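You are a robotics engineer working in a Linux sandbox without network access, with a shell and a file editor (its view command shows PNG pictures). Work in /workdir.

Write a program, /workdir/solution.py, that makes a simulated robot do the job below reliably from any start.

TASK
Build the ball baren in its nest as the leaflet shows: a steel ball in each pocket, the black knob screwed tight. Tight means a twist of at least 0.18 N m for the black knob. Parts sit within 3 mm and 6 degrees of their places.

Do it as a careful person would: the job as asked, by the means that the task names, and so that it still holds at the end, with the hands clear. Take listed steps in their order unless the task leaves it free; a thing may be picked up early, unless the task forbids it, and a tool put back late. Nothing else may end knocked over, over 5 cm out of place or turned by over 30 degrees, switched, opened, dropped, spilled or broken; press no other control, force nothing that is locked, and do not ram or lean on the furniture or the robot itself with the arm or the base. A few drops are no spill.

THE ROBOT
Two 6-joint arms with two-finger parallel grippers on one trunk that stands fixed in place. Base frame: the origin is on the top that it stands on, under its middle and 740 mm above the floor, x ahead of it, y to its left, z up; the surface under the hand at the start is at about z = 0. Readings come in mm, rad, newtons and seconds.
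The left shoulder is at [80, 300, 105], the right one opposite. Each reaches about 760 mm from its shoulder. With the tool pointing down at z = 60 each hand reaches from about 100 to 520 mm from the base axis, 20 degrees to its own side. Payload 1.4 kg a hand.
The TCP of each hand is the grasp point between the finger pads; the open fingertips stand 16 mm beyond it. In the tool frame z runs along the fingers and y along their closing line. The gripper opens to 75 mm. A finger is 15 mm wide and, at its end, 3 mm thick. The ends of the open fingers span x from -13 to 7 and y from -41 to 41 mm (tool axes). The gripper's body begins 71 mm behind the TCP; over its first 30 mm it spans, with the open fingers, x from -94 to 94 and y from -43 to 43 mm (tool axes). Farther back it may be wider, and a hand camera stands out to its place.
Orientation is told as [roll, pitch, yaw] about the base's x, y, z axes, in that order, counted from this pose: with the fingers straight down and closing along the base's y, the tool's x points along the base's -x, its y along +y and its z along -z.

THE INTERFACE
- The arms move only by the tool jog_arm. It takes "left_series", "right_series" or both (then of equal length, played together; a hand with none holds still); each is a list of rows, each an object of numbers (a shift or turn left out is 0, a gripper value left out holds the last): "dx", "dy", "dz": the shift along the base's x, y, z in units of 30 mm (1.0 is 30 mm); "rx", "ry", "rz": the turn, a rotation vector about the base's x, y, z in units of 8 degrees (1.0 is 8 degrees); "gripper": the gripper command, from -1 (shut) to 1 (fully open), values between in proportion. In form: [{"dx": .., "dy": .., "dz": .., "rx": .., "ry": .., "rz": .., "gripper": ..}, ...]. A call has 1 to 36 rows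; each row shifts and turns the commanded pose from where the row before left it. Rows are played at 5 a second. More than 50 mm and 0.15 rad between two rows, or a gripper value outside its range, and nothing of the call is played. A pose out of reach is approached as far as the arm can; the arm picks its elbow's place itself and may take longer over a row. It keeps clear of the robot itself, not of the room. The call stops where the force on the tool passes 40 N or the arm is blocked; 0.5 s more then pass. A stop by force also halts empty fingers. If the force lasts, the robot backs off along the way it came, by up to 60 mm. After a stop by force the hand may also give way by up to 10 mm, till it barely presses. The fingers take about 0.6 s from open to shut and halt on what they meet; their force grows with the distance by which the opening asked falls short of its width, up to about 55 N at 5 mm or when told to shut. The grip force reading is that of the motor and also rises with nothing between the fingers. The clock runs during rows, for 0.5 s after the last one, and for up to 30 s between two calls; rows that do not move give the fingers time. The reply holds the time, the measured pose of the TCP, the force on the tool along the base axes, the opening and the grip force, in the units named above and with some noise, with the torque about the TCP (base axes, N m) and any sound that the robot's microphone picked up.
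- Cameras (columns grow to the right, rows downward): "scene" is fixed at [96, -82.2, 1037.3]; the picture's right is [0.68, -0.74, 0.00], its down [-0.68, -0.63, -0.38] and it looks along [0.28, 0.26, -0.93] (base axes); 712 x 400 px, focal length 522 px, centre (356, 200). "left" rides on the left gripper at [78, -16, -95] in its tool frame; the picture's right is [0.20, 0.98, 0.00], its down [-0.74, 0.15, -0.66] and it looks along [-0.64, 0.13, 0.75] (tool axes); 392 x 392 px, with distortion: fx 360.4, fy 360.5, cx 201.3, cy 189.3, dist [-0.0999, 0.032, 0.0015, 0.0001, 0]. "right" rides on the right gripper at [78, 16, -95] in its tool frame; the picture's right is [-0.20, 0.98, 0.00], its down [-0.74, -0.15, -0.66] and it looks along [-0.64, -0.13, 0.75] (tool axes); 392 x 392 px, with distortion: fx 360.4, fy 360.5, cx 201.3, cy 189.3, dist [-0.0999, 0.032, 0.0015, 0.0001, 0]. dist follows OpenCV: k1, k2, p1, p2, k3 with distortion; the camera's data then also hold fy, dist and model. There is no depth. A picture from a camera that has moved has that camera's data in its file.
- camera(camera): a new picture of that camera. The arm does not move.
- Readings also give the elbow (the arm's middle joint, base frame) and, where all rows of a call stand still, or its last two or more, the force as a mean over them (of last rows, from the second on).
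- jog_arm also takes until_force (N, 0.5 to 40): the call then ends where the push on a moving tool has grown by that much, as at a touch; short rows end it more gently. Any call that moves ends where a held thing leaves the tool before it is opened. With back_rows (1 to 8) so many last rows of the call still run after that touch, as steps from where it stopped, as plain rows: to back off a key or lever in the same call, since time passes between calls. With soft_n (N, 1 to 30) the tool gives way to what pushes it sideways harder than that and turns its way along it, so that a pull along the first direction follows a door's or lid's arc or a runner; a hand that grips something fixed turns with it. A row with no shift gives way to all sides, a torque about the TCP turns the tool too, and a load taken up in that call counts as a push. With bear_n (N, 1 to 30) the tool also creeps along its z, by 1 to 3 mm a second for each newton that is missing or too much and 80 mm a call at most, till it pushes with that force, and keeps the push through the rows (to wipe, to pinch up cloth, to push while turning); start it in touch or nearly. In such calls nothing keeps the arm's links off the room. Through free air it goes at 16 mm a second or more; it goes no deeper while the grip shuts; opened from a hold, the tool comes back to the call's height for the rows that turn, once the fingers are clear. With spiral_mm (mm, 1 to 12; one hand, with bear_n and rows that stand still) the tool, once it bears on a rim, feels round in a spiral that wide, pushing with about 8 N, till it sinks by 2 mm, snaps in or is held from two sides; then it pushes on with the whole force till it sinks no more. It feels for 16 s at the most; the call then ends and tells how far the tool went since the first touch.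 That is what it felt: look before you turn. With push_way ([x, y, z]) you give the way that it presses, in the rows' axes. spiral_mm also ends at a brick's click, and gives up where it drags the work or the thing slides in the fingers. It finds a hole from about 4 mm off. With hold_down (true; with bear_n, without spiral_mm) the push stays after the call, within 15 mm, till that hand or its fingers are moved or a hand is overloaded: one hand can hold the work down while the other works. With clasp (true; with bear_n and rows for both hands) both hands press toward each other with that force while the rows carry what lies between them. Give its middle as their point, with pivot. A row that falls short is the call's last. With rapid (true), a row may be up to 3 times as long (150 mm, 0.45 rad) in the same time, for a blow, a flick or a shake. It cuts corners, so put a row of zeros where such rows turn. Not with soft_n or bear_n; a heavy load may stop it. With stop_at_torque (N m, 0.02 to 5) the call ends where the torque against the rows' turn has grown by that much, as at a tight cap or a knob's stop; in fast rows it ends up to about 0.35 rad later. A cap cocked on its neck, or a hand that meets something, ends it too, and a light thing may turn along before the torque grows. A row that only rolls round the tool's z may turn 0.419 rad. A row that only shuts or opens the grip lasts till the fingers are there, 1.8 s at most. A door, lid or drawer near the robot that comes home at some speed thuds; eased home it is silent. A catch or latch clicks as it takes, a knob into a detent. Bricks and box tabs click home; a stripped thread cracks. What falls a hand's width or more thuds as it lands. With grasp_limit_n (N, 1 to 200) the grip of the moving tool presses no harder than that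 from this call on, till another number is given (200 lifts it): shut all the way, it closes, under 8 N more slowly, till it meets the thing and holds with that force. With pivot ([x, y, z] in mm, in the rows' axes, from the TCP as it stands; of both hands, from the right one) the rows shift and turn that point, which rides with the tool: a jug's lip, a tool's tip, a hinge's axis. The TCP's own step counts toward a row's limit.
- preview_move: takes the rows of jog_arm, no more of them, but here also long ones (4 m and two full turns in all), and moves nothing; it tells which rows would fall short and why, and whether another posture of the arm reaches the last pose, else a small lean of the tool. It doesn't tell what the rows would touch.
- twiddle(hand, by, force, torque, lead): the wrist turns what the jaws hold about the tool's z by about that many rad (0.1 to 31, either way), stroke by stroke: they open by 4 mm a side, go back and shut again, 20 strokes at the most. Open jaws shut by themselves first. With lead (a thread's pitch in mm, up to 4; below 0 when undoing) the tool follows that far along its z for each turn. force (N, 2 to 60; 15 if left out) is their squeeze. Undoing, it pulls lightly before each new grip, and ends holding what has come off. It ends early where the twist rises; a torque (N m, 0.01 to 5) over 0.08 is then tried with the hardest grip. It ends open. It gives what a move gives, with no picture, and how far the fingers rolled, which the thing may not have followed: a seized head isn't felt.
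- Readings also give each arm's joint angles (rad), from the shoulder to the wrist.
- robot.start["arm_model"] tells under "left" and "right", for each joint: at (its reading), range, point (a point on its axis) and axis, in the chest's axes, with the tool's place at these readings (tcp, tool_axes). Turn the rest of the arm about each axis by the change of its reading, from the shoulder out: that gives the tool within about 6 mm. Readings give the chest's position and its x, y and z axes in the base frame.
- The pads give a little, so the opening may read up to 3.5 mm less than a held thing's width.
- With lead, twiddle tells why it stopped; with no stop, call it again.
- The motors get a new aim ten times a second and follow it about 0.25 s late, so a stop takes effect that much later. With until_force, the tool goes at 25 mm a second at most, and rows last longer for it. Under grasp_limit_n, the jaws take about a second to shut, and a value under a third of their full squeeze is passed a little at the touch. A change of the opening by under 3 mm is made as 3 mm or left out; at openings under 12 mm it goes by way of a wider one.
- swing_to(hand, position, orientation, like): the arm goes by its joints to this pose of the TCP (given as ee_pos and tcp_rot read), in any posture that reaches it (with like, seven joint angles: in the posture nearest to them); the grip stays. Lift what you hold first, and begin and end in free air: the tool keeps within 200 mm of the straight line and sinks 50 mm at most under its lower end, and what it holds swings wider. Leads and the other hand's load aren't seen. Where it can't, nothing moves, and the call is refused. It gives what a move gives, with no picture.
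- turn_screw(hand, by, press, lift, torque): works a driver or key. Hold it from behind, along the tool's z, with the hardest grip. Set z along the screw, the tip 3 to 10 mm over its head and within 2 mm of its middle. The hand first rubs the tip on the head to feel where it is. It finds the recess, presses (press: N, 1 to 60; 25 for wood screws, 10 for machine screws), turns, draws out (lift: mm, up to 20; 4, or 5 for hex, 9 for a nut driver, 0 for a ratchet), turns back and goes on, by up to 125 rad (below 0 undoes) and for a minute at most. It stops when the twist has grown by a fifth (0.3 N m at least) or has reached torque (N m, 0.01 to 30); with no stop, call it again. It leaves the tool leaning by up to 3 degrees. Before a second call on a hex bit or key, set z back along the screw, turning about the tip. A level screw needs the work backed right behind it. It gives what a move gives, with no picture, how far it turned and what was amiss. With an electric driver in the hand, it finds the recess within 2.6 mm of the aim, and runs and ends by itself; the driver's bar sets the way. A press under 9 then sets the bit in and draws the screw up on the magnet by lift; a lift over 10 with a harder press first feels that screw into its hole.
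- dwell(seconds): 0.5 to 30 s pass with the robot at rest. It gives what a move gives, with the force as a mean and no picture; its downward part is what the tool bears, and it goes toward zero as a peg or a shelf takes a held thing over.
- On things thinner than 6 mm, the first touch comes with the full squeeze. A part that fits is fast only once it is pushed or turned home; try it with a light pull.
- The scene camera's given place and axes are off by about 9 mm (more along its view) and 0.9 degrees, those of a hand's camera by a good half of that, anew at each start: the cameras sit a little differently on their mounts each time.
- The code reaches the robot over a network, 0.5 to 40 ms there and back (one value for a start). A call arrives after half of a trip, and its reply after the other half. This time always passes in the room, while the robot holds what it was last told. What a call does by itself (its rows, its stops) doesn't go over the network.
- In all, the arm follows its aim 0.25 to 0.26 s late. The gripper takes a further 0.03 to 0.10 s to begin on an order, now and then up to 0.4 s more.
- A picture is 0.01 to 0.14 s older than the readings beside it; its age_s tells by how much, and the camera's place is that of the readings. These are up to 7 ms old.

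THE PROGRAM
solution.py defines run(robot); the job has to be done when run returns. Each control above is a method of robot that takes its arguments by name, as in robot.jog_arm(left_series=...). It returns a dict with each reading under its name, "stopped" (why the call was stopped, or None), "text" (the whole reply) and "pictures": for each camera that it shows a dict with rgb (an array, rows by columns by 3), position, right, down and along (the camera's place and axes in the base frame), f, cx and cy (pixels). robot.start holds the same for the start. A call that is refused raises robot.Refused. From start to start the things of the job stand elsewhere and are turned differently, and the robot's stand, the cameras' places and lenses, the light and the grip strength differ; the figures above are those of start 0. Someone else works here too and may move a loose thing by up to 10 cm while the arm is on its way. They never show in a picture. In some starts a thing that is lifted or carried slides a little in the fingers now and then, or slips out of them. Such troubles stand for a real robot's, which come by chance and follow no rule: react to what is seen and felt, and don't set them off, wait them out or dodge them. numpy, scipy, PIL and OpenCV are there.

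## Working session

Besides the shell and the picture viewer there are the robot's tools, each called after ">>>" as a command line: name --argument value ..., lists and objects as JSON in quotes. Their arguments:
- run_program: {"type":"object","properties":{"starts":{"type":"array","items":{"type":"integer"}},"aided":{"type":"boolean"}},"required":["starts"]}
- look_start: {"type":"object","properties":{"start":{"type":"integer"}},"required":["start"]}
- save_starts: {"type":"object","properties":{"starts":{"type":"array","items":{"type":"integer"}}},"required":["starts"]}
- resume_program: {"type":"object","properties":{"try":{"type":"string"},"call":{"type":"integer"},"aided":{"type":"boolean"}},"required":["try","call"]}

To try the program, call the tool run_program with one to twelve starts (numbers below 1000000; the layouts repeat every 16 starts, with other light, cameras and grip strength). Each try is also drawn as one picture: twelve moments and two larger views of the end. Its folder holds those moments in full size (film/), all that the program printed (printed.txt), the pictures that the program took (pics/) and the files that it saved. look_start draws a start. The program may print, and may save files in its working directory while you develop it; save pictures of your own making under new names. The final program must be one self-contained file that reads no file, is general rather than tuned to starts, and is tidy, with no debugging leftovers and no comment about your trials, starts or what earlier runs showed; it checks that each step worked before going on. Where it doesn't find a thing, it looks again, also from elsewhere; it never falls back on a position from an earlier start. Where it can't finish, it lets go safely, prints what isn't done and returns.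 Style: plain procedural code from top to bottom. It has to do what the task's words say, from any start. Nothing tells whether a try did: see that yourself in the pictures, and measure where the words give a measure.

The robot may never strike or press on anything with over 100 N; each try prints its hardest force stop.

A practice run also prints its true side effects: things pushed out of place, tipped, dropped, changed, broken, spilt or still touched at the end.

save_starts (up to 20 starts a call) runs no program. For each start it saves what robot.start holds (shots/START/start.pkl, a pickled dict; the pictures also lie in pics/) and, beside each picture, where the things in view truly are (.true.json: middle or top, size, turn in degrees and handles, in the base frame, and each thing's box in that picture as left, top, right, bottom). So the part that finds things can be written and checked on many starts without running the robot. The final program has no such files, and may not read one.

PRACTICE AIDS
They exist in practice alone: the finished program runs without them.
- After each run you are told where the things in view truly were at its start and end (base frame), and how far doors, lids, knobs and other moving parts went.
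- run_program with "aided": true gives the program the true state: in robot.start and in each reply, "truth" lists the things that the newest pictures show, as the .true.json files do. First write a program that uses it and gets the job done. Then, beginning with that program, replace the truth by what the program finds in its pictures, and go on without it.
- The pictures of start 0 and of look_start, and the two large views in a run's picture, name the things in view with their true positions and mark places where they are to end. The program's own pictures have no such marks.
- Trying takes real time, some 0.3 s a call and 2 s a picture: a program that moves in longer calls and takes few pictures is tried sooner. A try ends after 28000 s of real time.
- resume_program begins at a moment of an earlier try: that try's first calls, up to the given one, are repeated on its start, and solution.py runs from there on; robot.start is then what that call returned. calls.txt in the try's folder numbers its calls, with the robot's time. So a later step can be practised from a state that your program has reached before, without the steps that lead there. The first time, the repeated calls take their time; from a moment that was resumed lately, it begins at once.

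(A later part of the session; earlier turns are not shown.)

>>> run_program --starts '[16,7,2,5,10,11]' --aided true

```text
start 16: the program ran to its end; ended at 918 s after 499 calls; force stops 0; side effects: none; picture: runs/027_start16/film.png
truly, at the start (base frame, mm): steel ball middle [224.0, 239.0, 8.0], turned -55.0 degrees; steel ball middle [290.0, 263.0, 17.0], turned -90.0 degrees; steel ball middle [322.0, 314.0, 17.0], turned -113.0 degrees; steel ball middle [251.0, 285.0, 17.0], turned 150.0 degrees; steel ball middle [323.0, 203.0, 17.0], turned -148.0 degrees; steel ball middle [373.0, 342.0, 17.0], turned 34.0 degrees; steel ball middle [374.0, 446.0, 8.0], turned -168.0 degrees; steel ball middle [392.0, 378.0, 17.0], turned 176.0 degrees; white thrust disc middle [441.0, 199.0, 16.0], turned 177.0 degrees; red cushion ring middle [432.0, 452.0, 10.0], turned 104.0 degrees; brass collar middle [215.0, -45.0, 4.0], turned 78.0 degrees; black knob middle [157.0, 135.0, 16.0], turned -71.0 degrees; yellow t-shirt middle [472.0, -397.0, 35.0], its own corners (two of the hem, then the upper outer ends) [[395.0, -404.0, 5.0], [467.0, -395.0, 6.0], [523.0, -498.0, 5.0], [418.0, -322.0, 5.0]], the middle of its top edge [558.0, -421.0, 9.0], 21% lying open; washing tub middle [470.0, -410.0, 43.0], turned -90.0 degrees; ball plate middle [350.0, 90.0, 44.0], turned -90.0 degrees; baren work board middle [375.0, 90.0, 10.0], turned -90.0 degrees
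truly, at the end (base frame, mm): beech cover middle [351.0, 90.0, 41.0], turned -99.0 degrees; brass collar middle [350.0, 90.0, 64.0], turned 21.0 degrees; black knob middle [350.0, 90.0, 83.0], turned 48.0 degrees; yellow t-shirt middle [472.0, -397.0, 35.0], its own corners (two of the hem, then the upper outer ends) [[395.0, -404.0, 5.0], [467.0, -395.0, 6.0], [523.0, -498.0, 5.0], [418.0, -322.0, 5.0]], the middle of its top edge [558.0, -421.0, 9.0], 21% lying open; washing tub middle [470.0, -410.0, 43.0], turned -90.0 degrees; ball plate middle [350.0, 90.0, 44.0], turned -92.0 degrees; baren work board middle [375.0, 90.0, 10.0], turned -90.0 degrees
362 set_aside left knob [287 -19  31] t100 s0.00
381 set_aside left knob [280 -25  28] t21 s0.00
487 play ['left hand out of reach, approached as far as the arm can']
497 play ['left hand out of reach, approached as far as the arm can']
The ball baren is built and its knob is tight.
cpu 52 s

start 7: the program ran to its end; ended at 999 s after 522 calls; force stops 0; side effects: none; picture: runs/027_start7/film.png
truly, at the start (base frame, mm): steel ball middle [149.0, 160.0, 8.0], turned 169.0 degrees; steel ball middle [197.0, 135.0, 17.0], turned -101.0 degrees; steel ball middle [240.0, 211.0, 17.0], turned -90.0 degrees; steel ball middle [203.0, 196.0, 17.0], turned 179.0 degrees; steel ball middle [272.0, 168.0, 17.0], turned -38.0 degrees; steel ball middle [407.0, 224.0, 17.0], turned 166.0 degrees; steel ball middle [166.0, 64.0, 8.0], turned 138.0 degrees; steel ball middle [346.0, 341.0, 8.0], turned -50.0 degrees; white thrust disc middle [419.0, 155.0, 16.0], turned -94.0 degrees; red cushion ring middle [406.0, 316.0, 14.0], turned 172.0 degrees; beech cover middle [306.0, -142.0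, 28.0], turned 114.0 degrees; brass collar middle [206.0, -212.0, 13.0], turned -25.0 degrees; black knob middle [113.0, -73.0, 16.0], turned -27.0 degrees; yellow t-shirt middle [422.0, -497.0, 35.0], its own corners (two of the hem, then the upper outer ends) [[345.0, -504.0, 5.0], [417.0, -495.0, 6.0], [473.0, -598.0, 5.0], [368.0, -422.0, 5.0]], the middle of its top edge [508.0, -521.0, 9.0], 21% lying open; washing tub middle [420.0, -510.0, 43.0], turned -90.0 degrees; baren work board middle [325.0, -10.0, 10.0], turned -90.0 degrees
truly, at the end (base frame, mm): steel ball middle [267.0, -9.0, 20.0], turned 150.0 degrees; steel ball middle [277.0, 14.0, 20.0], turned 161.0 degrees; white thrust disc middle [299.0, -10.0, 35.0], turned -136.0 degrees; red cushion ring middle [300.0, -10.0, 37.0], turned 122.0 degrees; beech cover middle [299.0, -11.0, 41.0], turned 132.0 degrees; black knob middle [300.0, -10.0, 83.0], turned 113.0 degrees; yellow t-shirt middle [422.0, -497.0, 35.0], its own corners (two of the hem, then the upper outer ends) [[345.0, -504.0, 5.0], [417.0, -495.0, 6.0], [473.0, -598.0, 5.0], [368.0, -422.0, 5.0]], the middle of its top edge [508.0, -521.0, 9.0], 21% lying open; washing tub middle [420.0, -510.0, 43.0], turned -90.0 degrees; ball plate middle [300.0, -10.0, 44.0], turned -92.0 degrees; baren work board middle [325.0, -10.0, 10.0], turned -90.0 degrees
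349 play ['right hand out of reach, approached as far as the arm can']
355 grasp knob None w57.4
358 play ['right hand out of reach, approached as far as the arm can']
360 play ['right hand out of reach, approached as far as the arm can']
369 play ['right hand out of reach, approached as far as the arm can']
378 set_aside right knob [ 224 -194   31] t100 s0.00
396 set_aside right knob [ 256 -230   28] t17 s0.00
The ball baren is built and its knob is tight.
cpu 55 s

start 2: the program ran to its end; ended at 1388 s after 818 calls; force stops 0; side effects: none; picture: runs/027_start2/film.png
truly, at the start (base frame, mm): steel ball middle [178.0, 200.0, 17.0], turned -80.0 degrees; steel ball middle [117.0, 179.0, 8.0], turned 28.0 degrees; steel ball middle [219.0, 290.0, 17.0], turned -55.0 degrees; steel ball middle [338.0, 377.0, 17.0], turned 120.0 degrees; steel ball middle [333.0, 415.0, 17.0], turned 13.0 degrees; steel ball middle [404.0, 345.0, 17.0], turned -114.0 degrees; steel ball middle [399.0, 403.0, 17.0], turned -112.0 degrees; white thrust disc middle [371.0, 180.0, 16.0], turned -95.0 degrees; beech cover middle [339.0, -61.0, 28.0], turned -173.0 degrees; brass collar middle [136.0, -36.0, 13.0], turned -166.0 degrees; black knob middle [192.0, -116.0, 25.0], turned -141.0 degrees; yellow t-shirt middle [372.0, -397.0, 35.0], its own corners (two of the hem, then the upper outer ends) [[295.0, -404.0, 5.0], [367.0, -395.0, 6.0], [423.0, -498.0, 5.0], [318.0, -322.0, 5.0]], the middle of its top edge [458.0, -421.0, 9.0], 21% lying open; washing tub middle [370.0, -410.0, 43.0], turned -90.0 degrees; ball baren leaflet middle [545.0, 95.0, 133.0], turned -91.0 degrees; baren work board middle [275.0, 90.0, 10.0], turned -90.0 degrees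; ball plate middle [250.0, 90.0, 44.0], turned -90.0 degrees
truly, at the end (base frame, mm): steel ball middle [217.0, 91.0, 20.0], turned 142.0 degrees; steel ball middle [283.0, 89.0, 20.0], turned 30.0 degrees; steel ball middle [251.0, 123.0, 20.0], turned -177.0 degrees; steel ball middle [249.0, 57.0, 20.0], turned 48.0 degrees; steel ball middle [274.0, 113.0, 20.0], turned -59.0 degrees; steel ball middle [226.0, 67.0, 20.0], turned 102.0 degrees; steel ball middle [273.0, 66.0, 20.0], turned 171.0 degrees; white thrust disc middle [371.0, 180.0, 16.0], turned -95.0 degrees; red cushion ring middle [244.0, 443.0, 11.0], turned -66.0 degrees; beech cover middle [339.0, -61.0, 28.0], turned -173.0 degrees; brass collar middle [136.0, -36.0, 13.0], turned -166.0 degrees; black knob middle [192.0, -116.0, 25.0], turned -141.0 degrees; yellow t-shirt middle [372.0, -397.0, 35.0], its own corners (two of the hem, then the upper outer ends) [[295.0, -404.0, 5.0], [367.0, -395.0, 6.0], [423.0, -498.0, 5.0], [318.0, -322.0, 5.0]], the middle of its top edge [458.0, -421.0, 9.0], 21% lying open; washing tub middle [370.0, -410.0, 43.0], turned -90.0 degrees; ball plate middle [250.0, 90.0, 44.0], turned -92.0 degrees; baren work board middle [275.0, 90.0, 10.0], turned -90.0 degrees
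202 examine left False ball [ 412 -105    8] t0 s0.24 err [ 158.8 -164.3  -12. ] t38
244 look_again ['disc', 'ring', 'cover', 'collar', 'knob', 'ball']
248 examine left False ball [245 115  31] t0 s0.69 err [-8.3  8.6 11. ] t18
289 look_again ['disc', 'ring', 'cover', 'collar', 'knob', 'ball']
303 play stopped in row 5 (left hand): the held thing left the tool; the commanded p
308 examine left False ball [195  86  27] t0 s0.89 err [-5.8  1.6  7.5] t34
350 look_again ['disc', 'ring', 'cover', 'collar', 'knob', 'ball']
363 grasp ball None w30.0
367 examine left False ball [194  86  27] t0 s0.88 err [-4.3  1.2  7.5] t35
411 look_again ['disc', 'ring', 'cover', 'collar', 'knob', 'ball']
415 examine left False ball [245 115  31] t0 s0.72 err [12.  -0.8 11. ] t10
456 look_again ['disc', 'ring', 'cover', 'collar', 'knob', 'ball']
462 examine left False ball [190  92  31] t0 s0.69 err [-9.7  8.8 11. ] t35
505 look_again ['disc', 'ring', 'cover', 'collar', 'knob', 'ball']
517 play stopped in row 1 (left hand): the held thing left the tool; the commanded p
519 grasp ball None w30.0
530 grasp ball None w30.5
532 examine left False ball [196  89  31] t0 s0.92 err [-1.5  2.  11. ] t32
575 look_again ['disc', 'ring', 'cover', 'collar', 'knob', 'ball']
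579 examine left False ball [245 115  31] t0 s0.69 err [12.3 -1.7 11. ] t12
620 look_again ['disc', 'ring', 'cover', 'collar', 'knob', 'ball']
625 examine right False ball [190  95  31] t0 s0.76 err [-8.6  9.3 11. ] t32
668 look_again ['disc', 'ring', 'cover', 'collar', 'knob', 'ball']
672 examine left False ball [225 105  31] t0 s0.59 err [ -8.5 -10.6  11. ] t12
714 look_again ['disc', 'ring', 'cover', 'collar', 'knob', 'ball']
718 examine left False ball [245 115  31] t0 s0.69 err [11.7 -0.7 11. ] t12
758 look_again ['disc', 'ring', 'cover', 'collar', 'knob', 'ball']
763 examine right False ball [190  95  31] t0 s0.76 err [-8.8  9.4 11. ] t32
806 look_again ['disc', 'ring', 'cover', 'collar', 'knob', 'ball']
811 examine right False ball [192  92  31] t0 s0.64 err [-5.6  7.3 11. ] t32
Stopped: 1 pockets are still empty. Not in place: balls, disc, ring, cover, collar, knob.
cpu 180 s

start 5: the program ran to its end; ended at 1540 s after 980 calls; force stops 0; side effects: none; picture: runs/027_start5/film.png
truly, at the start (base frame, mm): steel ball middle [238.0, -10.0, 17.0], turned 146.0 degrees; steel ball middle [293.0, -23.0, 17.0], turned -157.0 degrees; steel ball middle [224.0, 135.0, 8.0], turned -159.0 degrees; steel ball middle [306.0, 122.0, 17.0], turned 154.0 degrees; steel ball middle [446.0, 187.0, 17.0], turned 169.0 degrees; steel ball middle [342.0, 159.0, 17.0], turned 115.0 degrees; steel ball middle [368.0, 213.0, 17.0], turned 85.0 degrees; steel ball middle [469.0, 238.0, 8.0], turned 139.0 degrees; white thrust disc middle [470.0, -86.0, 16.0], turned -70.0 degrees; red cushion ring middle [508.0, 177.0, 14.0], turned 40.0 degrees; beech cover middle [453.0, -266.0, 28.0], turned 134.0 degrees; brass collar middle [269.0, -123.0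, 13.0], turned -80.0 degrees; black knob middle [167.0, -181.0, 16.0], turned 2.0 degrees; ball plate middle [350.0, -110.0, 44.0], turned -90.0 degrees; baren work board middle [375.0, -110.0, 10.0], turned -90.0 degrees; ball baren leaflet middle [638.0, -110.0, 133.0], turned -90.0 degrees
truly, at the end (base frame, mm): beech cover middle [350.0, -110.0, 41.0], turned 164.0 degrees; brass collar middle [335.0, -121.0, 64.0], turned -58.0 degrees; black knob middle [167.0, -181.0, 16.0], turned 2.0 degrees; ball plate middle [351.0, -110.0, 44.0], turned -90.0 degrees; baren work board middle [375.0, -110.0, 10.0], turned -90.0 degrees; yellow t-shirt middle [472.0, -597.0, 35.0], its own corners (two of the hem, then the upper outer ends) [[395.0, -604.0, 5.0], [467.0, -595.0, 6.0], [523.0, -698.0, 5.0], [418.0, -522.0, 5.0]], the middle of its top edge [558.0, -621.0, 9.0], 21% lying open; washing tub middle [470.0, -610.0, 43.0], turned -90.0 degrees
114 examine left False ball [240 142   8] t0 s0.83 err [-0.6  0.4  0. ] t0
251 look_again ['disc', 'ring', 'cover', 'collar', 'knob', 'ball']
257 examine right False ball [242 140   8] t0 s0.81 err [ 0.6 -1.6  0. ] t0
297 look_again ['disc', 'ring', 'cover', 'collar', 'knob', 'ball']
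303 examine right False ball [242 140   8] t0 s0.84 err [ 0.6 -0.8  0. ] t0
345 look_again ['disc', 'ring', 'cover', 'collar', 'knob', 'ball']
351 examine right False ball [242 140   8] t0 s0.78 err [ 1.5 -0.9  0. ] t0
393 look_again ['disc', 'ring', 'cover', 'collar', 'knob', 'ball']
399 examine right False ball [242 140   8] t0 s0.81 err [ 0.8 -1.2  0. ] t0
443 look_again ['disc', 'ring', 'cover', 'collar', 'knob', 'ball']
449 examine right False ball [242 142   8] t0 s0.83 err [0.4 1.5 0. ] t0
491 look_again ['disc', 'ring', 'cover', 'collar', 'knob', 'ball']
613 measure_grip collar [ 0.5 -0.3  4.9] [-1.5 13.  -0.3]
619 measure_grip collar [-0.6 -0.  -4. ] [  1.6 -13.3   0.3]
619 slide_on collar False
628 measure_grip collar [-0.8 -0.1 -3.6] [  1.6 -13.2   0.4]
628 slide_on collar False
649 find_on_stud None None 
688 look_again ['knob']
723 look_again ['knob']
760 look_again ['knob']
797 look_again ['knob']
832 look_again ['knob']
869 look_again ['knob']
906 look_again ['knob']
941 look_again ['knob']
978 look_again ['knob']
Stopped: the collar is not on the stud. Not in place: collar, knob.
cpu 208 s

start 10: the program ran to its end; ended at 859 s after 493 calls; force stops 0; side effects: none; picture: runs/027_start10/film.png
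truly, at the start (base frame, mm): steel ball middle [217.0, 131.0, 8.0], turned 2.0 degrees; steel ball middle [216.0, 223.0, 8.0], turned 37.0 degrees; steel ball middle [224.0, 277.0, 8.0], turned 47.0 degrees; steel ball middle [305.0, 300.0, 17.0], turned 111.0 degrees; steel ball middle [244.0, 91.0, 17.0], turned 70.0 degrees; steel ball middle [259.0, 123.0, 17.0], turned 71.0 degrees; steel ball middle [438.0, 407.0, 8.0], turned 106.0 degrees; steel ball middle [501.0, 342.0, 17.0], turned 77.0 degrees; white thrust disc middle [439.0, 180.0, 16.0], turned -106.0 degrees; red cushion ring middle [393.0, 323.0, 14.0], turned 50.0 degrees; beech cover middle [456.0, -112.0, 28.0], turned -124.0 degrees; brass collar middle [182.0, -42.0, 4.0], turned -26.0 degrees; black knob middle [273.0, -193.0, 25.0], turned -131.0 degrees; yellow t-shirt middle [472.0, -447.0, 35.0], its own corners (two of the hem, then the upper outer ends) [[395.0, -454.0, 5.0], [467.0, -445.0, 6.0], [523.0, -548.0, 5.0], [418.0, -372.0, 5.0]], the middle of its top edge [558.0, -471.0, 9.0], 21% lying open; washing tub middle [470.0, -460.0, 43.0], turned -90.0 degrees; ball plate middle [350.0, 40.0, 44.0], turned -90.0 degrees
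truly, at the end (base frame, mm): steel ball middle [317.0, 41.0, 20.0], turned 116.0 degrees; steel ball middle [327.0, 64.0, 20.0], turned 5.0 degrees; white thrust disc middle [351.0, 41.0, 35.0], turned -141.0 degrees; red cushion ring middle [350.0, 40.0, 37.0], turned 6.0 degrees; beech cover middle [350.0, 41.0, 41.0], turned -107.0 degrees; black knob middle [350.0, 40.0, 83.0], turned -162.0 degrees; yellow t-shirt middle [472.0, -447.0, 35.0], its own corners (two of the hem, then the upper outer ends) [[395.0, -454.0, 5.0], [467.0, -445.0, 6.0], [523.0, -548.0, 5.0], [418.0, -372.0, 5.0]], the middle of its top edge [558.0, -471.0, 9.0], 21% lying open; washing tub middle [470.0, -460.0, 43.0], turned -90.0 degrees; ball plate middle [350.0, 40.0, 44.0], turned -92.0 degrees; baren work board middle [375.0, 40.0, 10.0], turned -90.0 degrees
318 measure_grip collar [ 2.4  0.  -1.9] [-0.6  0.1  0. ]
343 play stopped in row 6 (right hand): the held thing left the tool; the commanded 
453 play ['right hand out of reach, approached as far as the arm can']
The ball baren is built and its knob is tight.
cpu 46 s

start 11: the program ran to its end; ended at 829 s after 458 calls; force stops 0; side effects: none; picture: runs/027_start11/film.png
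truly, at the start (base frame, mm): steel ball middle [141.0, 97.0, 8.0], turned 84.0 degrees; steel ball middle [230.0, 29.0, 17.0], turned 136.0 degrees; steel ball middle [269.0, 184.0, 17.0], turned 57.0 degrees; steel ball middle [203.0, 164.0, 17.0], turned -107.0 degrees; steel ball middle [299.0, 27.0, 17.0], turned -102.0 degrees; steel ball middle [349.0, 193.0, 17.0], turned -20.0 degrees; steel ball middle [433.0, 303.0, 8.0], turned 116.0 degrees; steel ball middle [171.0, -3.0, 8.0], turned -146.0 degrees; white thrust disc middle [405.0, 98.0, 16.0], turned 29.0 degrees; red cushion ring middle [416.0, 218.0, 14.0], turned -114.0 degrees; beech cover middle [365.0, -241.0, 28.0], turned 93.0 degrees; brass collar middle [221.0, -166.0, 13.0], turned 147.0 degrees; black knob middle [167.0, -240.0, 16.0], turned 95.0 degrees; yellow t-shirt middle [422.0, -547.0, 35.0], its own corners (two of the hem, then the upper outer ends) [[345.0, -554.0, 5.0], [417.0, -545.0, 6.0], [473.0, -648.0, 5.0], [368.0, -472.0, 5.0]], the middle of its top edge [508.0, -571.0, 9.0], 21% lying open; baren work board middle [325.0, -60.0, 10.0], turned -90.0 degrees; ball plate middle [300.0, -60.0, 44.0], turned -90.0 degrees
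truly, at the end (base frame, mm): steel ball middle [301.0, -27.0, 20.0], turned 98.0 degrees; steel ball middle [267.0, -59.0, 20.0], turned 84.0 degrees; steel ball middle [277.0, -36.0, 20.0], turned -9.0 degrees; white thrust disc middle [299.0, -60.0, 35.0], turned 6.0 degrees; red cushion ring middle [299.0, -61.0, 37.0], turned -157.0 degrees; beech cover middle [299.0, -60.0, 41.0], turned 120.0 degrees; brass collar middle [299.0, -60.0, 64.0], turned 152.0 degrees; black knob middle [300.0, -60.0, 83.0], turned 167.0 degrees; yellow t-shirt middle [422.0, -547.0, 35.0], its own corners (two of the hem, then the upper outer ends) [[345.0, -554.0, 5.0], [417.0, -545.0, 6.0], [473.0, -648.0, 5.0], [368.0, -472.0, 5.0]], the middle of its top edge [508.0, -571.0, 9.0], 21% lying open; washing tub middle [420.0, -560.0, 43.0], turned -90.0 degrees; ball plate middle [300.0, -60.0, 44.0], turned -92.0 degrees; baren work board middle [325.0, -60.0, 10.0], turned -90.0 degrees
The ball baren is built and its knob is tight.
cpu 44 s
```

```bash
cd /workdir; cat solution.py; wc -l dev/main.py; sed -n 1,420p dev/main.py
```

```text
import sys; sys.path.insert(0,'/workdir/dev')
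import harness, exp12
def run(robot): harness.record(robot, exp12.go)
1696 dev/main.py
"""Builds the ball baren: eight balls, thrust disc, cushion ring, cover, collar, knob."""
import cv2
import numpy as np
from scipy.optimize import least_squares
from scipy.spatial.transform import Rotation

inv, norm, rad = np.linalg.inv, np.linalg.norm, np.radians
UP = np.array([0.0, 0.0, 1.0])
POINTING_DOWN = np.diag([-1.0, 1.0, -1.0])
TABLE_Z, BOARD_Z, PLATE_Z, STUD_Z = 0.0, 9.0, 23.0, 75.0
POCKET_CIRCLE, BALL_RADIUS = 33.0, 8.0
TIP = 16.0
FINGERTIPS = np.array([-0.5, 0.0, TIP])


class Trouble(Exception):
    """A step that could not be done."""


# ---------------------------------------------------------------- geometry

def turn(vector):
    """Rotation matrices of rotation vectors."""
    vector = np.asarray(vector, float)
    return Rotation.from_rotvec(vector.reshape(-1, 3)).as_matrix().reshape(vector.shape + (3,))


def turn_vector(matrix):
    return Rotation.from_matrix(matrix.reshape(-1, 3, 3)).as_rotvec().reshape(matrix.shape[:-1])


def frame(rotation=np.eye(3), origin=(0.0, 0.0, 0.0)):
    rotation, origin = np.asarray(rotation, float), np.asarray(origin, float)
    pose = np.zeros(np.broadcast_shapes(rotation.shape[:-2], origin.shape[:-1]) + (4, 4))
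    pose[..., :3, :3], pose[..., :3, 3], pose[..., 3, 3] = rotation, origin, 1.0
    return pose


def nudge(six):
    """The pose of a shift (mm) and a rotation vector (degrees)."""
    six = np.asarray(six, float)
    return frame(turn(rad(six[..., 3:])), six[..., :3])


def shifted(pose, shift):
    return frame(origin=shift) @ pose


def place(pose, points):
    return np.asarray(points, float) @ np.swapaxes(pose[..., :3, :3], -1, -2) + pose[..., None, :3, 3]


def unit(vector):
    return vector / (norm(vector, axis=-1, keepdims=True) + 1e-12)


def attitude(yaw, lean, roll=0.0):
    """Tool axes: heading yaw, fingers leaning away from the camera by lean (all in degrees)."""
    angles = np.stack(np.broadcast_arrays(yaw, roll, -np.asarray(lean)), -1).astype(float)
    matrix = Rotation.from_euler('ZXY', angles.reshape(-1, 3), degrees=True).as_matrix()
    return matrix.reshape(angles.shape + (3,)) @ POINTING_DOWN


def yaw_of(poses):
    return np.degrees(np.arctan2(-poses[..., 0, 1], poses[..., 1, 1]))


def grid(*axes):
    return [a.ravel().astype(float) for a in np.meshgrid(*axes, indexing='ij')]


# ---------------------------------------------------------------- arm model

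JOINTS = [0, 1, 3, 4, 5, 6]
OFFSETS, SAG, FOOT, MOUNT = slice(0, 6), slice(6, 12), slice(12, 18), slice(18, 24)
ERROR_SPREAD = np.array([0.7, 0.7, 1, 3, 2, 4, 0.01, 0.7, 0.7, 1.5, 1.5, 0.01,
                         12, 4, 1.5, 0.5, 0.7, 0.5, 6, 6, 9, 0.5, 0.5, 0.5])


def tool_reading(reply, name):
    rotation = Rotation.from_euler('xyz', reply[name + '_tcp_rot']).as_matrix()
    return frame(rotation @ POINTING_DOWN, reply[name + '_ee_pos'])


def camera_reading(picture):
    axes = np.array([picture['right'], picture['down'], picture['along']]).T
    return frame(Rotation.from_matrix(axes).as_matrix(), picture['position'])


def make_arm(start, name):
    model, chest = start['arm_model'][name], np.array(start['chest position'])
    axes = Rotation.from_matrix(np.array(model['tool_axes']).T).as_matrix()
    return {'name': name, 'side': 1 if name == 'left' else -1,
            'at': np.array(model['at'])[JOINTS], 'range': np.array(model['range'])[JOINTS],
            'points': np.array(model['point'])[JOINTS] + chest, 'axes': unit(np.array(model['axis'])[JOINTS]),
            'tool': frame(axes, np.array(model['tcp']) + chest),
            'mount': inv(tool_reading(start, name)) @ camera_reading(start['pictures'][name]),
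            'lens': {k: v for k, v in start['pictures'][name].items() if k != 'rgb'},
            'errors': np.zeros(24), 'plate_views': [], 'finger_view': None, 'opening': 75.0, 'load': None, 'parked': True}


def chain(arm, joints):
    """Tool poses of the ideal arm, with its joints' points and axes."""
    pose, points, axes = frame(origin=np.zeros(joints.shape[:-1] + (3,))), [], []
    for i, (point, axis) in enumerate(zip(arm['points'], arm['axes'])):
        points.append(pose[..., :3, :3] @ point + pose[..., :3, 3])
        axes.append(pose[..., :3, :3] @ axis)
        rotation = turn((joints[..., i] - arm['at'][i])[..., None] * axis)
        pose = pose @ frame(rotation, point - rotation @ point)
    return pose @ arm['tool'], np.stack(points, -2), np.stack(axes, -2)


def true_chain(arm, joints, errors=None):
    """The same for the real arm, whose joints are offset and sag under the hand's weight."""
    errors = arm['errors'] if errors is None else errors
    pose, points, axes = chain(arm, joints)
    levers = (np.cross(place(pose, [[-40, 0, -130]]) - points, -UP) * axes).sum(-1) / 300
    pose, points, axes = chain(arm, joints + rad(errors[OFFSETS] + errors[SAG] * levers))
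    foot = frame(origin=arm['points'][0]) @ nudge(errors[FOOT]) @ frame(origin=-arm['points'][0])
    return foot @ pose, points, axes


def bearing(arm, point):
    away = np.asarray(point)[..., :2] - arm['points'][0][:2]
    return np.degrees(np.arctan2(away[..., 1], away[..., 0]))


def solve(arm, goals, joints=None, margin=0.04):
    """Joint readings for true tool poses, and how far each pose is missed (mm plus degrees)."""
    low, high = arm['range'][:, 0] + margin, arm['range'][:, 1] - margin
    if joints is None:
        heading = rad(bearing(arm, goals[..., :3, 3]))
        roll = (rad(yaw_of(goals)) - heading + np.pi) % (2 * np.pi) - np.pi
        joints = np.zeros(goals.shape[:-2] + (6,)) + arm['at']
        joints[..., 0], joints[..., 3] = heading * np.sign(arm['axes'][0][2]), 1.2
        joints[..., 5] = roll * np.sign(arm['axes'][5][2])
    for _ in range(25):
        joints = np.clip(joints, low, high)
        pose, points, axes = true_chain(arm, joints)
        miss = np.concatenate([goals[..., :3, 3] - pose[..., :3, 3],
                               40 * turn_vector(goals[..., :3, :3] @ np.swapaxes(pose[..., :3, :3], -1, -2))], -1)
        slopes = np.concatenate([np.cross(axes, pose[..., None, :3, 3] - points), 40 * axes], -1)
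        for _ in range(2):
            step = np.linalg.solve(slopes @ np.swapaxes(slopes, -1, -2) + 4 * np.eye(6), slopes @ miss[..., None])[..., 0]
            blocked = ((joints <= low) & (step < 0)) | ((joints >= high) & (step > 0))
            slopes = slopes * ~blocked[..., None]
        if np.abs(step).max() < 1e-4:
            break
        joints = joints + step * np.minimum(1, 0.4 / (np.abs(step).max(-1, keepdims=True) + 1e-9))
    return np.clip(joints, low, high), norm(miss[..., :3], axis=-1) + np.degrees(norm(miss[..., 3:], axis=-1) / 40)


def joints_now(job, arm):
    return np.array(job['reply'][arm['name'] + '_joint angles'])[JOINTS]


def correction(arm, joints, errors=None):
    """What turns a pose that is read at these joints into the true one."""
    return true_chain(arm, joints, errors)[0] @ inv(chain(arm, joints)[0])


def tool_now(job, arm):
    return correction(arm, joints_now(job, arm)) @ tool_reading(job['reply'], arm['name'])


def width_now(job, arm):
    return job['reply'][arm['name'] + '_grip_width']


def push_now(job, arm):
    return job['reply'][arm['name'] + '_force'][2]


def camera_mount(arm):
    return arm['mount'] @ nudge(arm['errors'][MOUNT])


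# ---------------------------------------------------------------- motion

def rows_between(poses):
    """The rows that lead through these poses, each step split as far as a row's limits demand."""
    shifts = np.diff(poses[:, :3, 3], axis=0) / 30
    turns = np.degrees(turn_vector(poses[1:, :3, :3] @ np.swapaxes(poses[:-1, :3, :3], -1, -2))) / 8
    counts = (1 + np.maximum(norm(shifts, axis=1) / 1.6, norm(turns, axis=1) / 1.05)).astype(int)
    steps = np.repeat(np.hstack([shifts, turns]) / counts[:, None], counts, axis=0)
    return [dict(zip(('dx', 'dy', 'dz', 'rx', 'ry', 'rz'), map(float, step))) for step in steps]


def play(job, arm, rows, **options):
    """Plays rows in as many calls as they need; tells why the arm stopped, if it did."""
    for first in range(0, len(rows), 36):
        job['reply'] = job['robot'].jog_arm(**{arm['name'] + '_series': rows[first:first + 36]}, **options)
        if job['reply']['stopped']:
            break
    return job['reply']['stopped']


def legs(arm, stations, stride):
    """Joint readings along a way through the stations; the height changes evenly on each leg."""
    way = [stations[:1]]
    for a, b in zip(stations[:-1], stations[1:]):
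        ends = true_chain(arm, np.array([a, b]))[0]
        length = norm(ends[1, :3, 3] - ends[0, :3, 3])
        angle = max(norm(turn_vector(ends[1, :3, :3] @ ends[0, :3, :3].T)), np.abs(b - a).max())
        count = int(np.ceil(max(length / stride, angle / min(0.11, stride / 150), 1)))
        share = np.arange(1, count + 1)[:, None] / count
        joints = a + share * (b - a)
        goals = true_chain(arm, joints)[0]
        line = ends[0, :3, 3] + share * (ends[1, :3, 3] - ends[0, :3, 3])
        straight = slice(0, 3) if norm(ends[1, :2, 3] - ends[0, :2, 3]) < 80 else slice(2, 3)
        goals[:, straight, 3] = line[:, straight]
        way.append(solve(arm, goals, joints, margin=0.02)[0])
    return np.concatenate(way)


def follow(job, arm, way, rest=2, **options):
    poses = chain(arm, way)[0]
    poses[0] = tool_reading(job['reply'], arm['name'])
    return play(job, arm, rows_between(poses) + [{}] * rest, **options)


def move(job, arm, goal, stride=10.0, rest=2, **options):
    """A short straight move to a true tool pose."""
    here = joints_now(job, arm)
    way = legs(arm, np.array([here, solve(arm, goal, here, margin=0.02)[0]]), stride)
    return follow(job, arm, way, rest, **options)


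def with_still_wrist(job, arm, point, shift):
    """The tool pose that shifts a point of the tool a little by the first three joints alone."""
    now, (pose, points, axes) = tool_now(job, arm), true_chain(arm, joints_now(job, arm))
    steps = np.linalg.solve(np.cross(axes[:3], place(pose, [point]) - points[:3]).T, shift)
    rotation = turn(steps @ axes[:3]) @ now[:3, :3]
    return frame(rotation, place(now, [point])[0] + shift - rotation @ point)


def settle(job, arm, goal, tolerance=0.6, tries=5, point=FINGERTIPS):
    """Corrects for the soft joints till a point of the tool is at its goal; returns the miss that is left."""
    start, asked = place(tool_now(job, arm), [point])[0], np.zeros(3)
    for attempt in range(tries + 1):
        now = tool_now(job, arm)
        spot = place(now, [point])[0]
        miss = place(goal, [point])[0] - spot
        askew = np.degrees(norm(turn_vector(goal[:3, :3] @ now[:3, :3].T)))
        blocked = norm(start + asked - spot) > 6
        if (norm(miss) < tolerance and askew < 2) or blocked or attempt == tries:
            return norm(miss)
        coarse = askew > 1.5 or norm(miss) > 6
        move(job, arm, goal if coarse else with_still_wrist(job, arm, point, miss), stride=3, rest=1, until_force=14)
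        asked += miss


def rise(job, arm, height):
    """Goes straight up till the fingertips are at this height, leaning the hand as far as its reach demands."""
    for _ in range(3):
        now = tool_now(job, arm)
        tips = place(now, [FINGERTIPS])[0]
        if tips[2] > height - 4:
            return
        tips[2] = height
        outward = unit(np.cross(tips - arm['points'][0], UP))
        rotations = turn(np.multiply.outer(rad(np.arange(0, 30, 2.0)), outward)) @ now[:3, :3]
        goals = frame(rotations, tips - rotations @ FINGERTIPS)
        move(job, arm, goals[np.argmax(solve(arm, goals, np.tile(joints_now(job, arm), (len(goals), 1)))[1] < 0.5)], 6)


def set_opening(job, arm, width):
    if abs(width - arm['opening']) > 0.5:
        arm['opening'], arm['load'] = width, None
        play(job, arm, [{'gripper': float(np.clip(width / 37.5 - 1, -1, 1))}])


# ---------------------------------------------------------------- cameras and edges

def project(lens, points):
    depth = np.maximum(points[..., 2], 1e-3)
    x, y = np.clip(points[..., 0] / depth, -1.5, 1.5), np.clip(points[..., 1] / depth, -1.5, 1.5)
    k1, k2, p1, p2 = lens.get('dist', np.zeros(5))[:4]
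    r2 = x * x + y * y
    scale = 1 + k1 * r2 + k2 * r2 * r2
    return np.stack([lens['f'] * (x * scale + 2 * p1 * x * y + p2 * (r2 + 2 * x * x)) + lens['cx'],
                     lens.get('fy', lens['f']) * (y * scale + p1 * (r2 + 2 * y * y) + 2 * p2 * x * y) + lens['cy']], -1)


def rays(lens, pixels):
    matrix = np.array([[lens['f'], 0, lens['cx']], [0, lens.get('fy', lens['f']), lens['cy']], [0, 0, 1.0]])
    flat = cv2.undistortPoints(np.array(pixels, float).reshape(-1, 1, 2), matrix, np.array(lens.get('dist', np.zeros(5))))
    return unit(np.c_[flat[:, 0], np.ones(len(flat))])


def pixels_of(view, points):
    return project(view['lens'], place(inv(view['pose']), points))


def on_level(view, pixels, height):
    """Where the pixels' rays meet the level plane at this height."""
    ways = rays(view['lens'], pixels) @ view['pose'][:3, :3].T
    eye = view['pose'][:3, 3]
    return eye + ways * ((height - eye[2]) / np.minimum(ways[:, 2], -1e-3))[:, None]


def sample(image, pixels):
    """The image's values at these pixels, 0 outside it."""
    flat = np.asarray(pixels, np.float32).reshape(-1, 2)
    padded = np.vstack([flat, np.zeros((-len(flat) % 512, 2), np.float32)]).reshape(-1, 512, 2)
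    values = cv2.remap(image, padded, None, cv2.INTER_LINEAR, borderMode=cv2.BORDER_CONSTANT)
    return values.reshape((-1,) + image.shape[2:])[:len(flat)].reshape(np.shape(pixels)[:-1] + image.shape[2:])


def make_view(rgb, lens, pose):
    image = cv2.GaussianBlur(rgb.astype(np.float32), (0, 0), 0.8) + 12
    smooth = np.log(cv2.GaussianBlur(image, (0, 0), 1.0))
    gx, gy = (cv2.Sobel(smooth, cv2.CV_32F, *order) / 8 for order in ((1, 0), (0, 1)))
    xx, yy, xy = (gx * gx).sum(2), (gy * gy).sum(2), (gx * gy).sum(2)
    grain = cv2.GaussianBlur(np.dstack([xx - yy, 2 * xy]) / (xx + yy + 0.02 ** 2)[..., None], (0, 0), 1.0)
    free = np.zeros(rgb.shape[:2], np.float32)
    free[2:-2, 2:-2] = 1
    return {'rgb': rgb, 'image': image, 'grain': grain, 'free': free, 'lens': lens, 'pose': pose}


def look(job, arm):
    """A picture from this hand, with its true pose and the fingers masked out."""
    picture = job['robot'].camera(camera=arm['name'])['pictures'][arm['name']]
    view = make_view(picture['rgb'], arm['lens'], None)
    view.update(arm=arm, joints=joints_now(job, arm), reading=camera_reading(picture), width=width_now(job, arm))
    return posed(arm, view)


def posed(arm, view):
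    view['tool'] = correction(arm, view['joints']) @ view['reading'] @ inv(arm['mount'])
    view['pose'] = view['tool'] @ camera_mount(arm)
    mask_fingers(view, arm)
    return view


def ring_edge(radius, height, count=32, middle=(0.0, 0.0)):
    """Edge points: rows of a place and the edge's direction there."""
    angle = (np.arange(count) + 0.5) * 2 * np.pi / count
    cos, sin, zero = np.cos(angle), np.sin(angle), np.zeros(count)
    return np.c_[middle[0] + radius * cos, middle[1] + radius * sin, zero + height, -sin, cos, zero]


def line_edge(a, b, count):
    a, b = np.array(a, float), np.array(b, float)
    share = (np.arange(count)[:, None] + 1) / (count + 1)
    return np.c_[a + share * (b - a), np.tile(unit(b - a), (count, 1))]


def polygon_edge(sides, apothem, height, count):
    angle = (np.arange(sides + 1) + 0.5) * 2 * np.pi / sides
    corners = np.c_[np.cos(angle), np.sin(angle), 0 * angle] * apothem / np.cos(np.pi / sides) + height * UP
    return np.vstack([line_edge(a, b, count) for a, b in zip(corners[:-1], corners[1:])])


def edge_pixels(view, pose, edges):
    """Pixels of a posed model's edge points, and the edges' normals in the picture."""
    to_camera = inv(view['pose']) @ pose
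    pixels = project(view['lens'], place(to_camera, edges[:, :3]))
    along = unit(project(view['lens'], place(to_camera, edges[:, :3] + 0.1 * edges[:, 3:])) - pixels)
    return pixels, np.stack([along[..., 1], -along[..., 0]], -1)


def nearest_edges(view, pixels, normals, reach):
    """How far along each normal the picture has an edge, and how much that edge counts."""
    steps = np.arange(-reach - 1, reach + 1.01, 0.5)
    line = pixels[:, None] + steps[None, :, None] * normals[:, None]
    across = np.c_[-normals[:, 1], normals[:, 0]][:, None]
    profile = sum(sample(view['image'], line + k * across) for k in (-1, 0, 1)) / 3
    slope = norm(profile[:, 2:] - profile[:, :-2], axis=2) / (profile.mean((1, 2))[:, None] + 1)
    peaks = (slope[:, 1:-1] >= slope[:, :-2]) & (slope[:, 1:-1] > slope[:, 2:]) & (sample(view['free'], line[:, 2:-2]) > 0.9)
    merit = np.minimum(slope[:, 1:-1], 0.15) * peaks * np.exp(-0.5 * (steps[2:-2] / (0.8 * reach)) ** 2)
    best, rows = merit.argmax(1) + 1, np.arange(len(pixels))
    before, peak, after = slope[rows, best - 1], slope[rows, best], slope[rows, best + 1]
    offset = steps[best + 1] + 0.25 * (before - after) / np.minimum(before - 2 * peak + after, -1e-6)
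    found = (merit.max(1) > 0.01) & (sample(view['free'], pixels) > 0.9)
    return np.where(found, offset, 0), found * np.minimum(peak / 0.08, 1)


def fit_edges(view, pose, edges_at, spread, reaches=(6, 4, 3, 2, 2, 1.5)):
    """Moves a model onto the picture's edges, held to its pose by spread (mm, degrees).

    Returns the pose and the share of the model's open edge points that the picture confirms."""
    def moved(six):
        return frame(turn(rad(six[..., 3:])) @ pose[:3, :3], pose[:3, 3] + six[..., :3])

    six, hold = np.zeros(6), np.diag(1 / np.square(np.asarray(spread, float)))
    for reach in reaches:
        edges = edges_at(moved(six))
        if len(edges) < 8:
            return pose, 0.0
        pixels, normals = edge_pixels(view, moved(six), edges)
        offsets, weights = nearest_edges(view, pixels, normals, reach)
        tried = pixels_of(view, place(moved(six + 0.01 * np.eye(6)), edges[:, :3]))
        slopes, step = ((tried - pixels) * normals).sum(-1).T / 0.01, np.zeros(6)
        for _ in range(5):
            weighted = slopes.T * weights / (1 + ((offsets - slopes @ step) / (0.25 * reach)) ** 2)
            step = np.linalg.solve(weighted @ slopes + hold, weighted @ offsets - hold @ six)
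        six = six + step
    in_sight = (sample(view['free'], pixels) > 0.9).sum()
    confirmed = (weights * (np.abs(offsets - slopes @ step) < 0.8)).sum()
    return moved(six), confirmed / max(in_sight, 0.4 * len(edges))


def slide_search(view, poses, edges, reach):
    """Slides each of the model's poses across the picture; returns the best match and its score."""
    border = reach + 200
    grain = np.pad(view['grain'] * view['free'][..., None], ((border, border), (border, border), (0, 0)))
    best = (-np.inf, None, None)
    for pose in poses:
        pixels, normals = edge_pixels(view, pose, edges)
        wanted = np.c_[normals[:, 0] ** 2 - normals[:, 1] ** 2, 2 * normals[:, 0] * normals[:, 1]].astype(np.float32)
        spots = np.clip(np.round(pixels), -199, np.array(view['free'].shape[::-1]) + 198).astype(int) + border
        score = sum(grain[y - reach:y + reach + 1, x - reach:x + reach + 1] @ w for (x, y), w in zip(spots, wanted))
        if score.max() > best[0]:
            best = (score.max(), pose, np.array(np.unravel_index(score.argmax(), score.shape)[::-1]) - reach)
    score, pose, shift = best
    local = inv(view['pose']) @ pose
    swing = np.cross(unit(local[:3, 3]), rays(view['lens'], project(view['lens'], local[:3, 3]) + shift)[0])
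    return view['pose'] @ frame(turn(swing)) @ local, score / len(edges)
```

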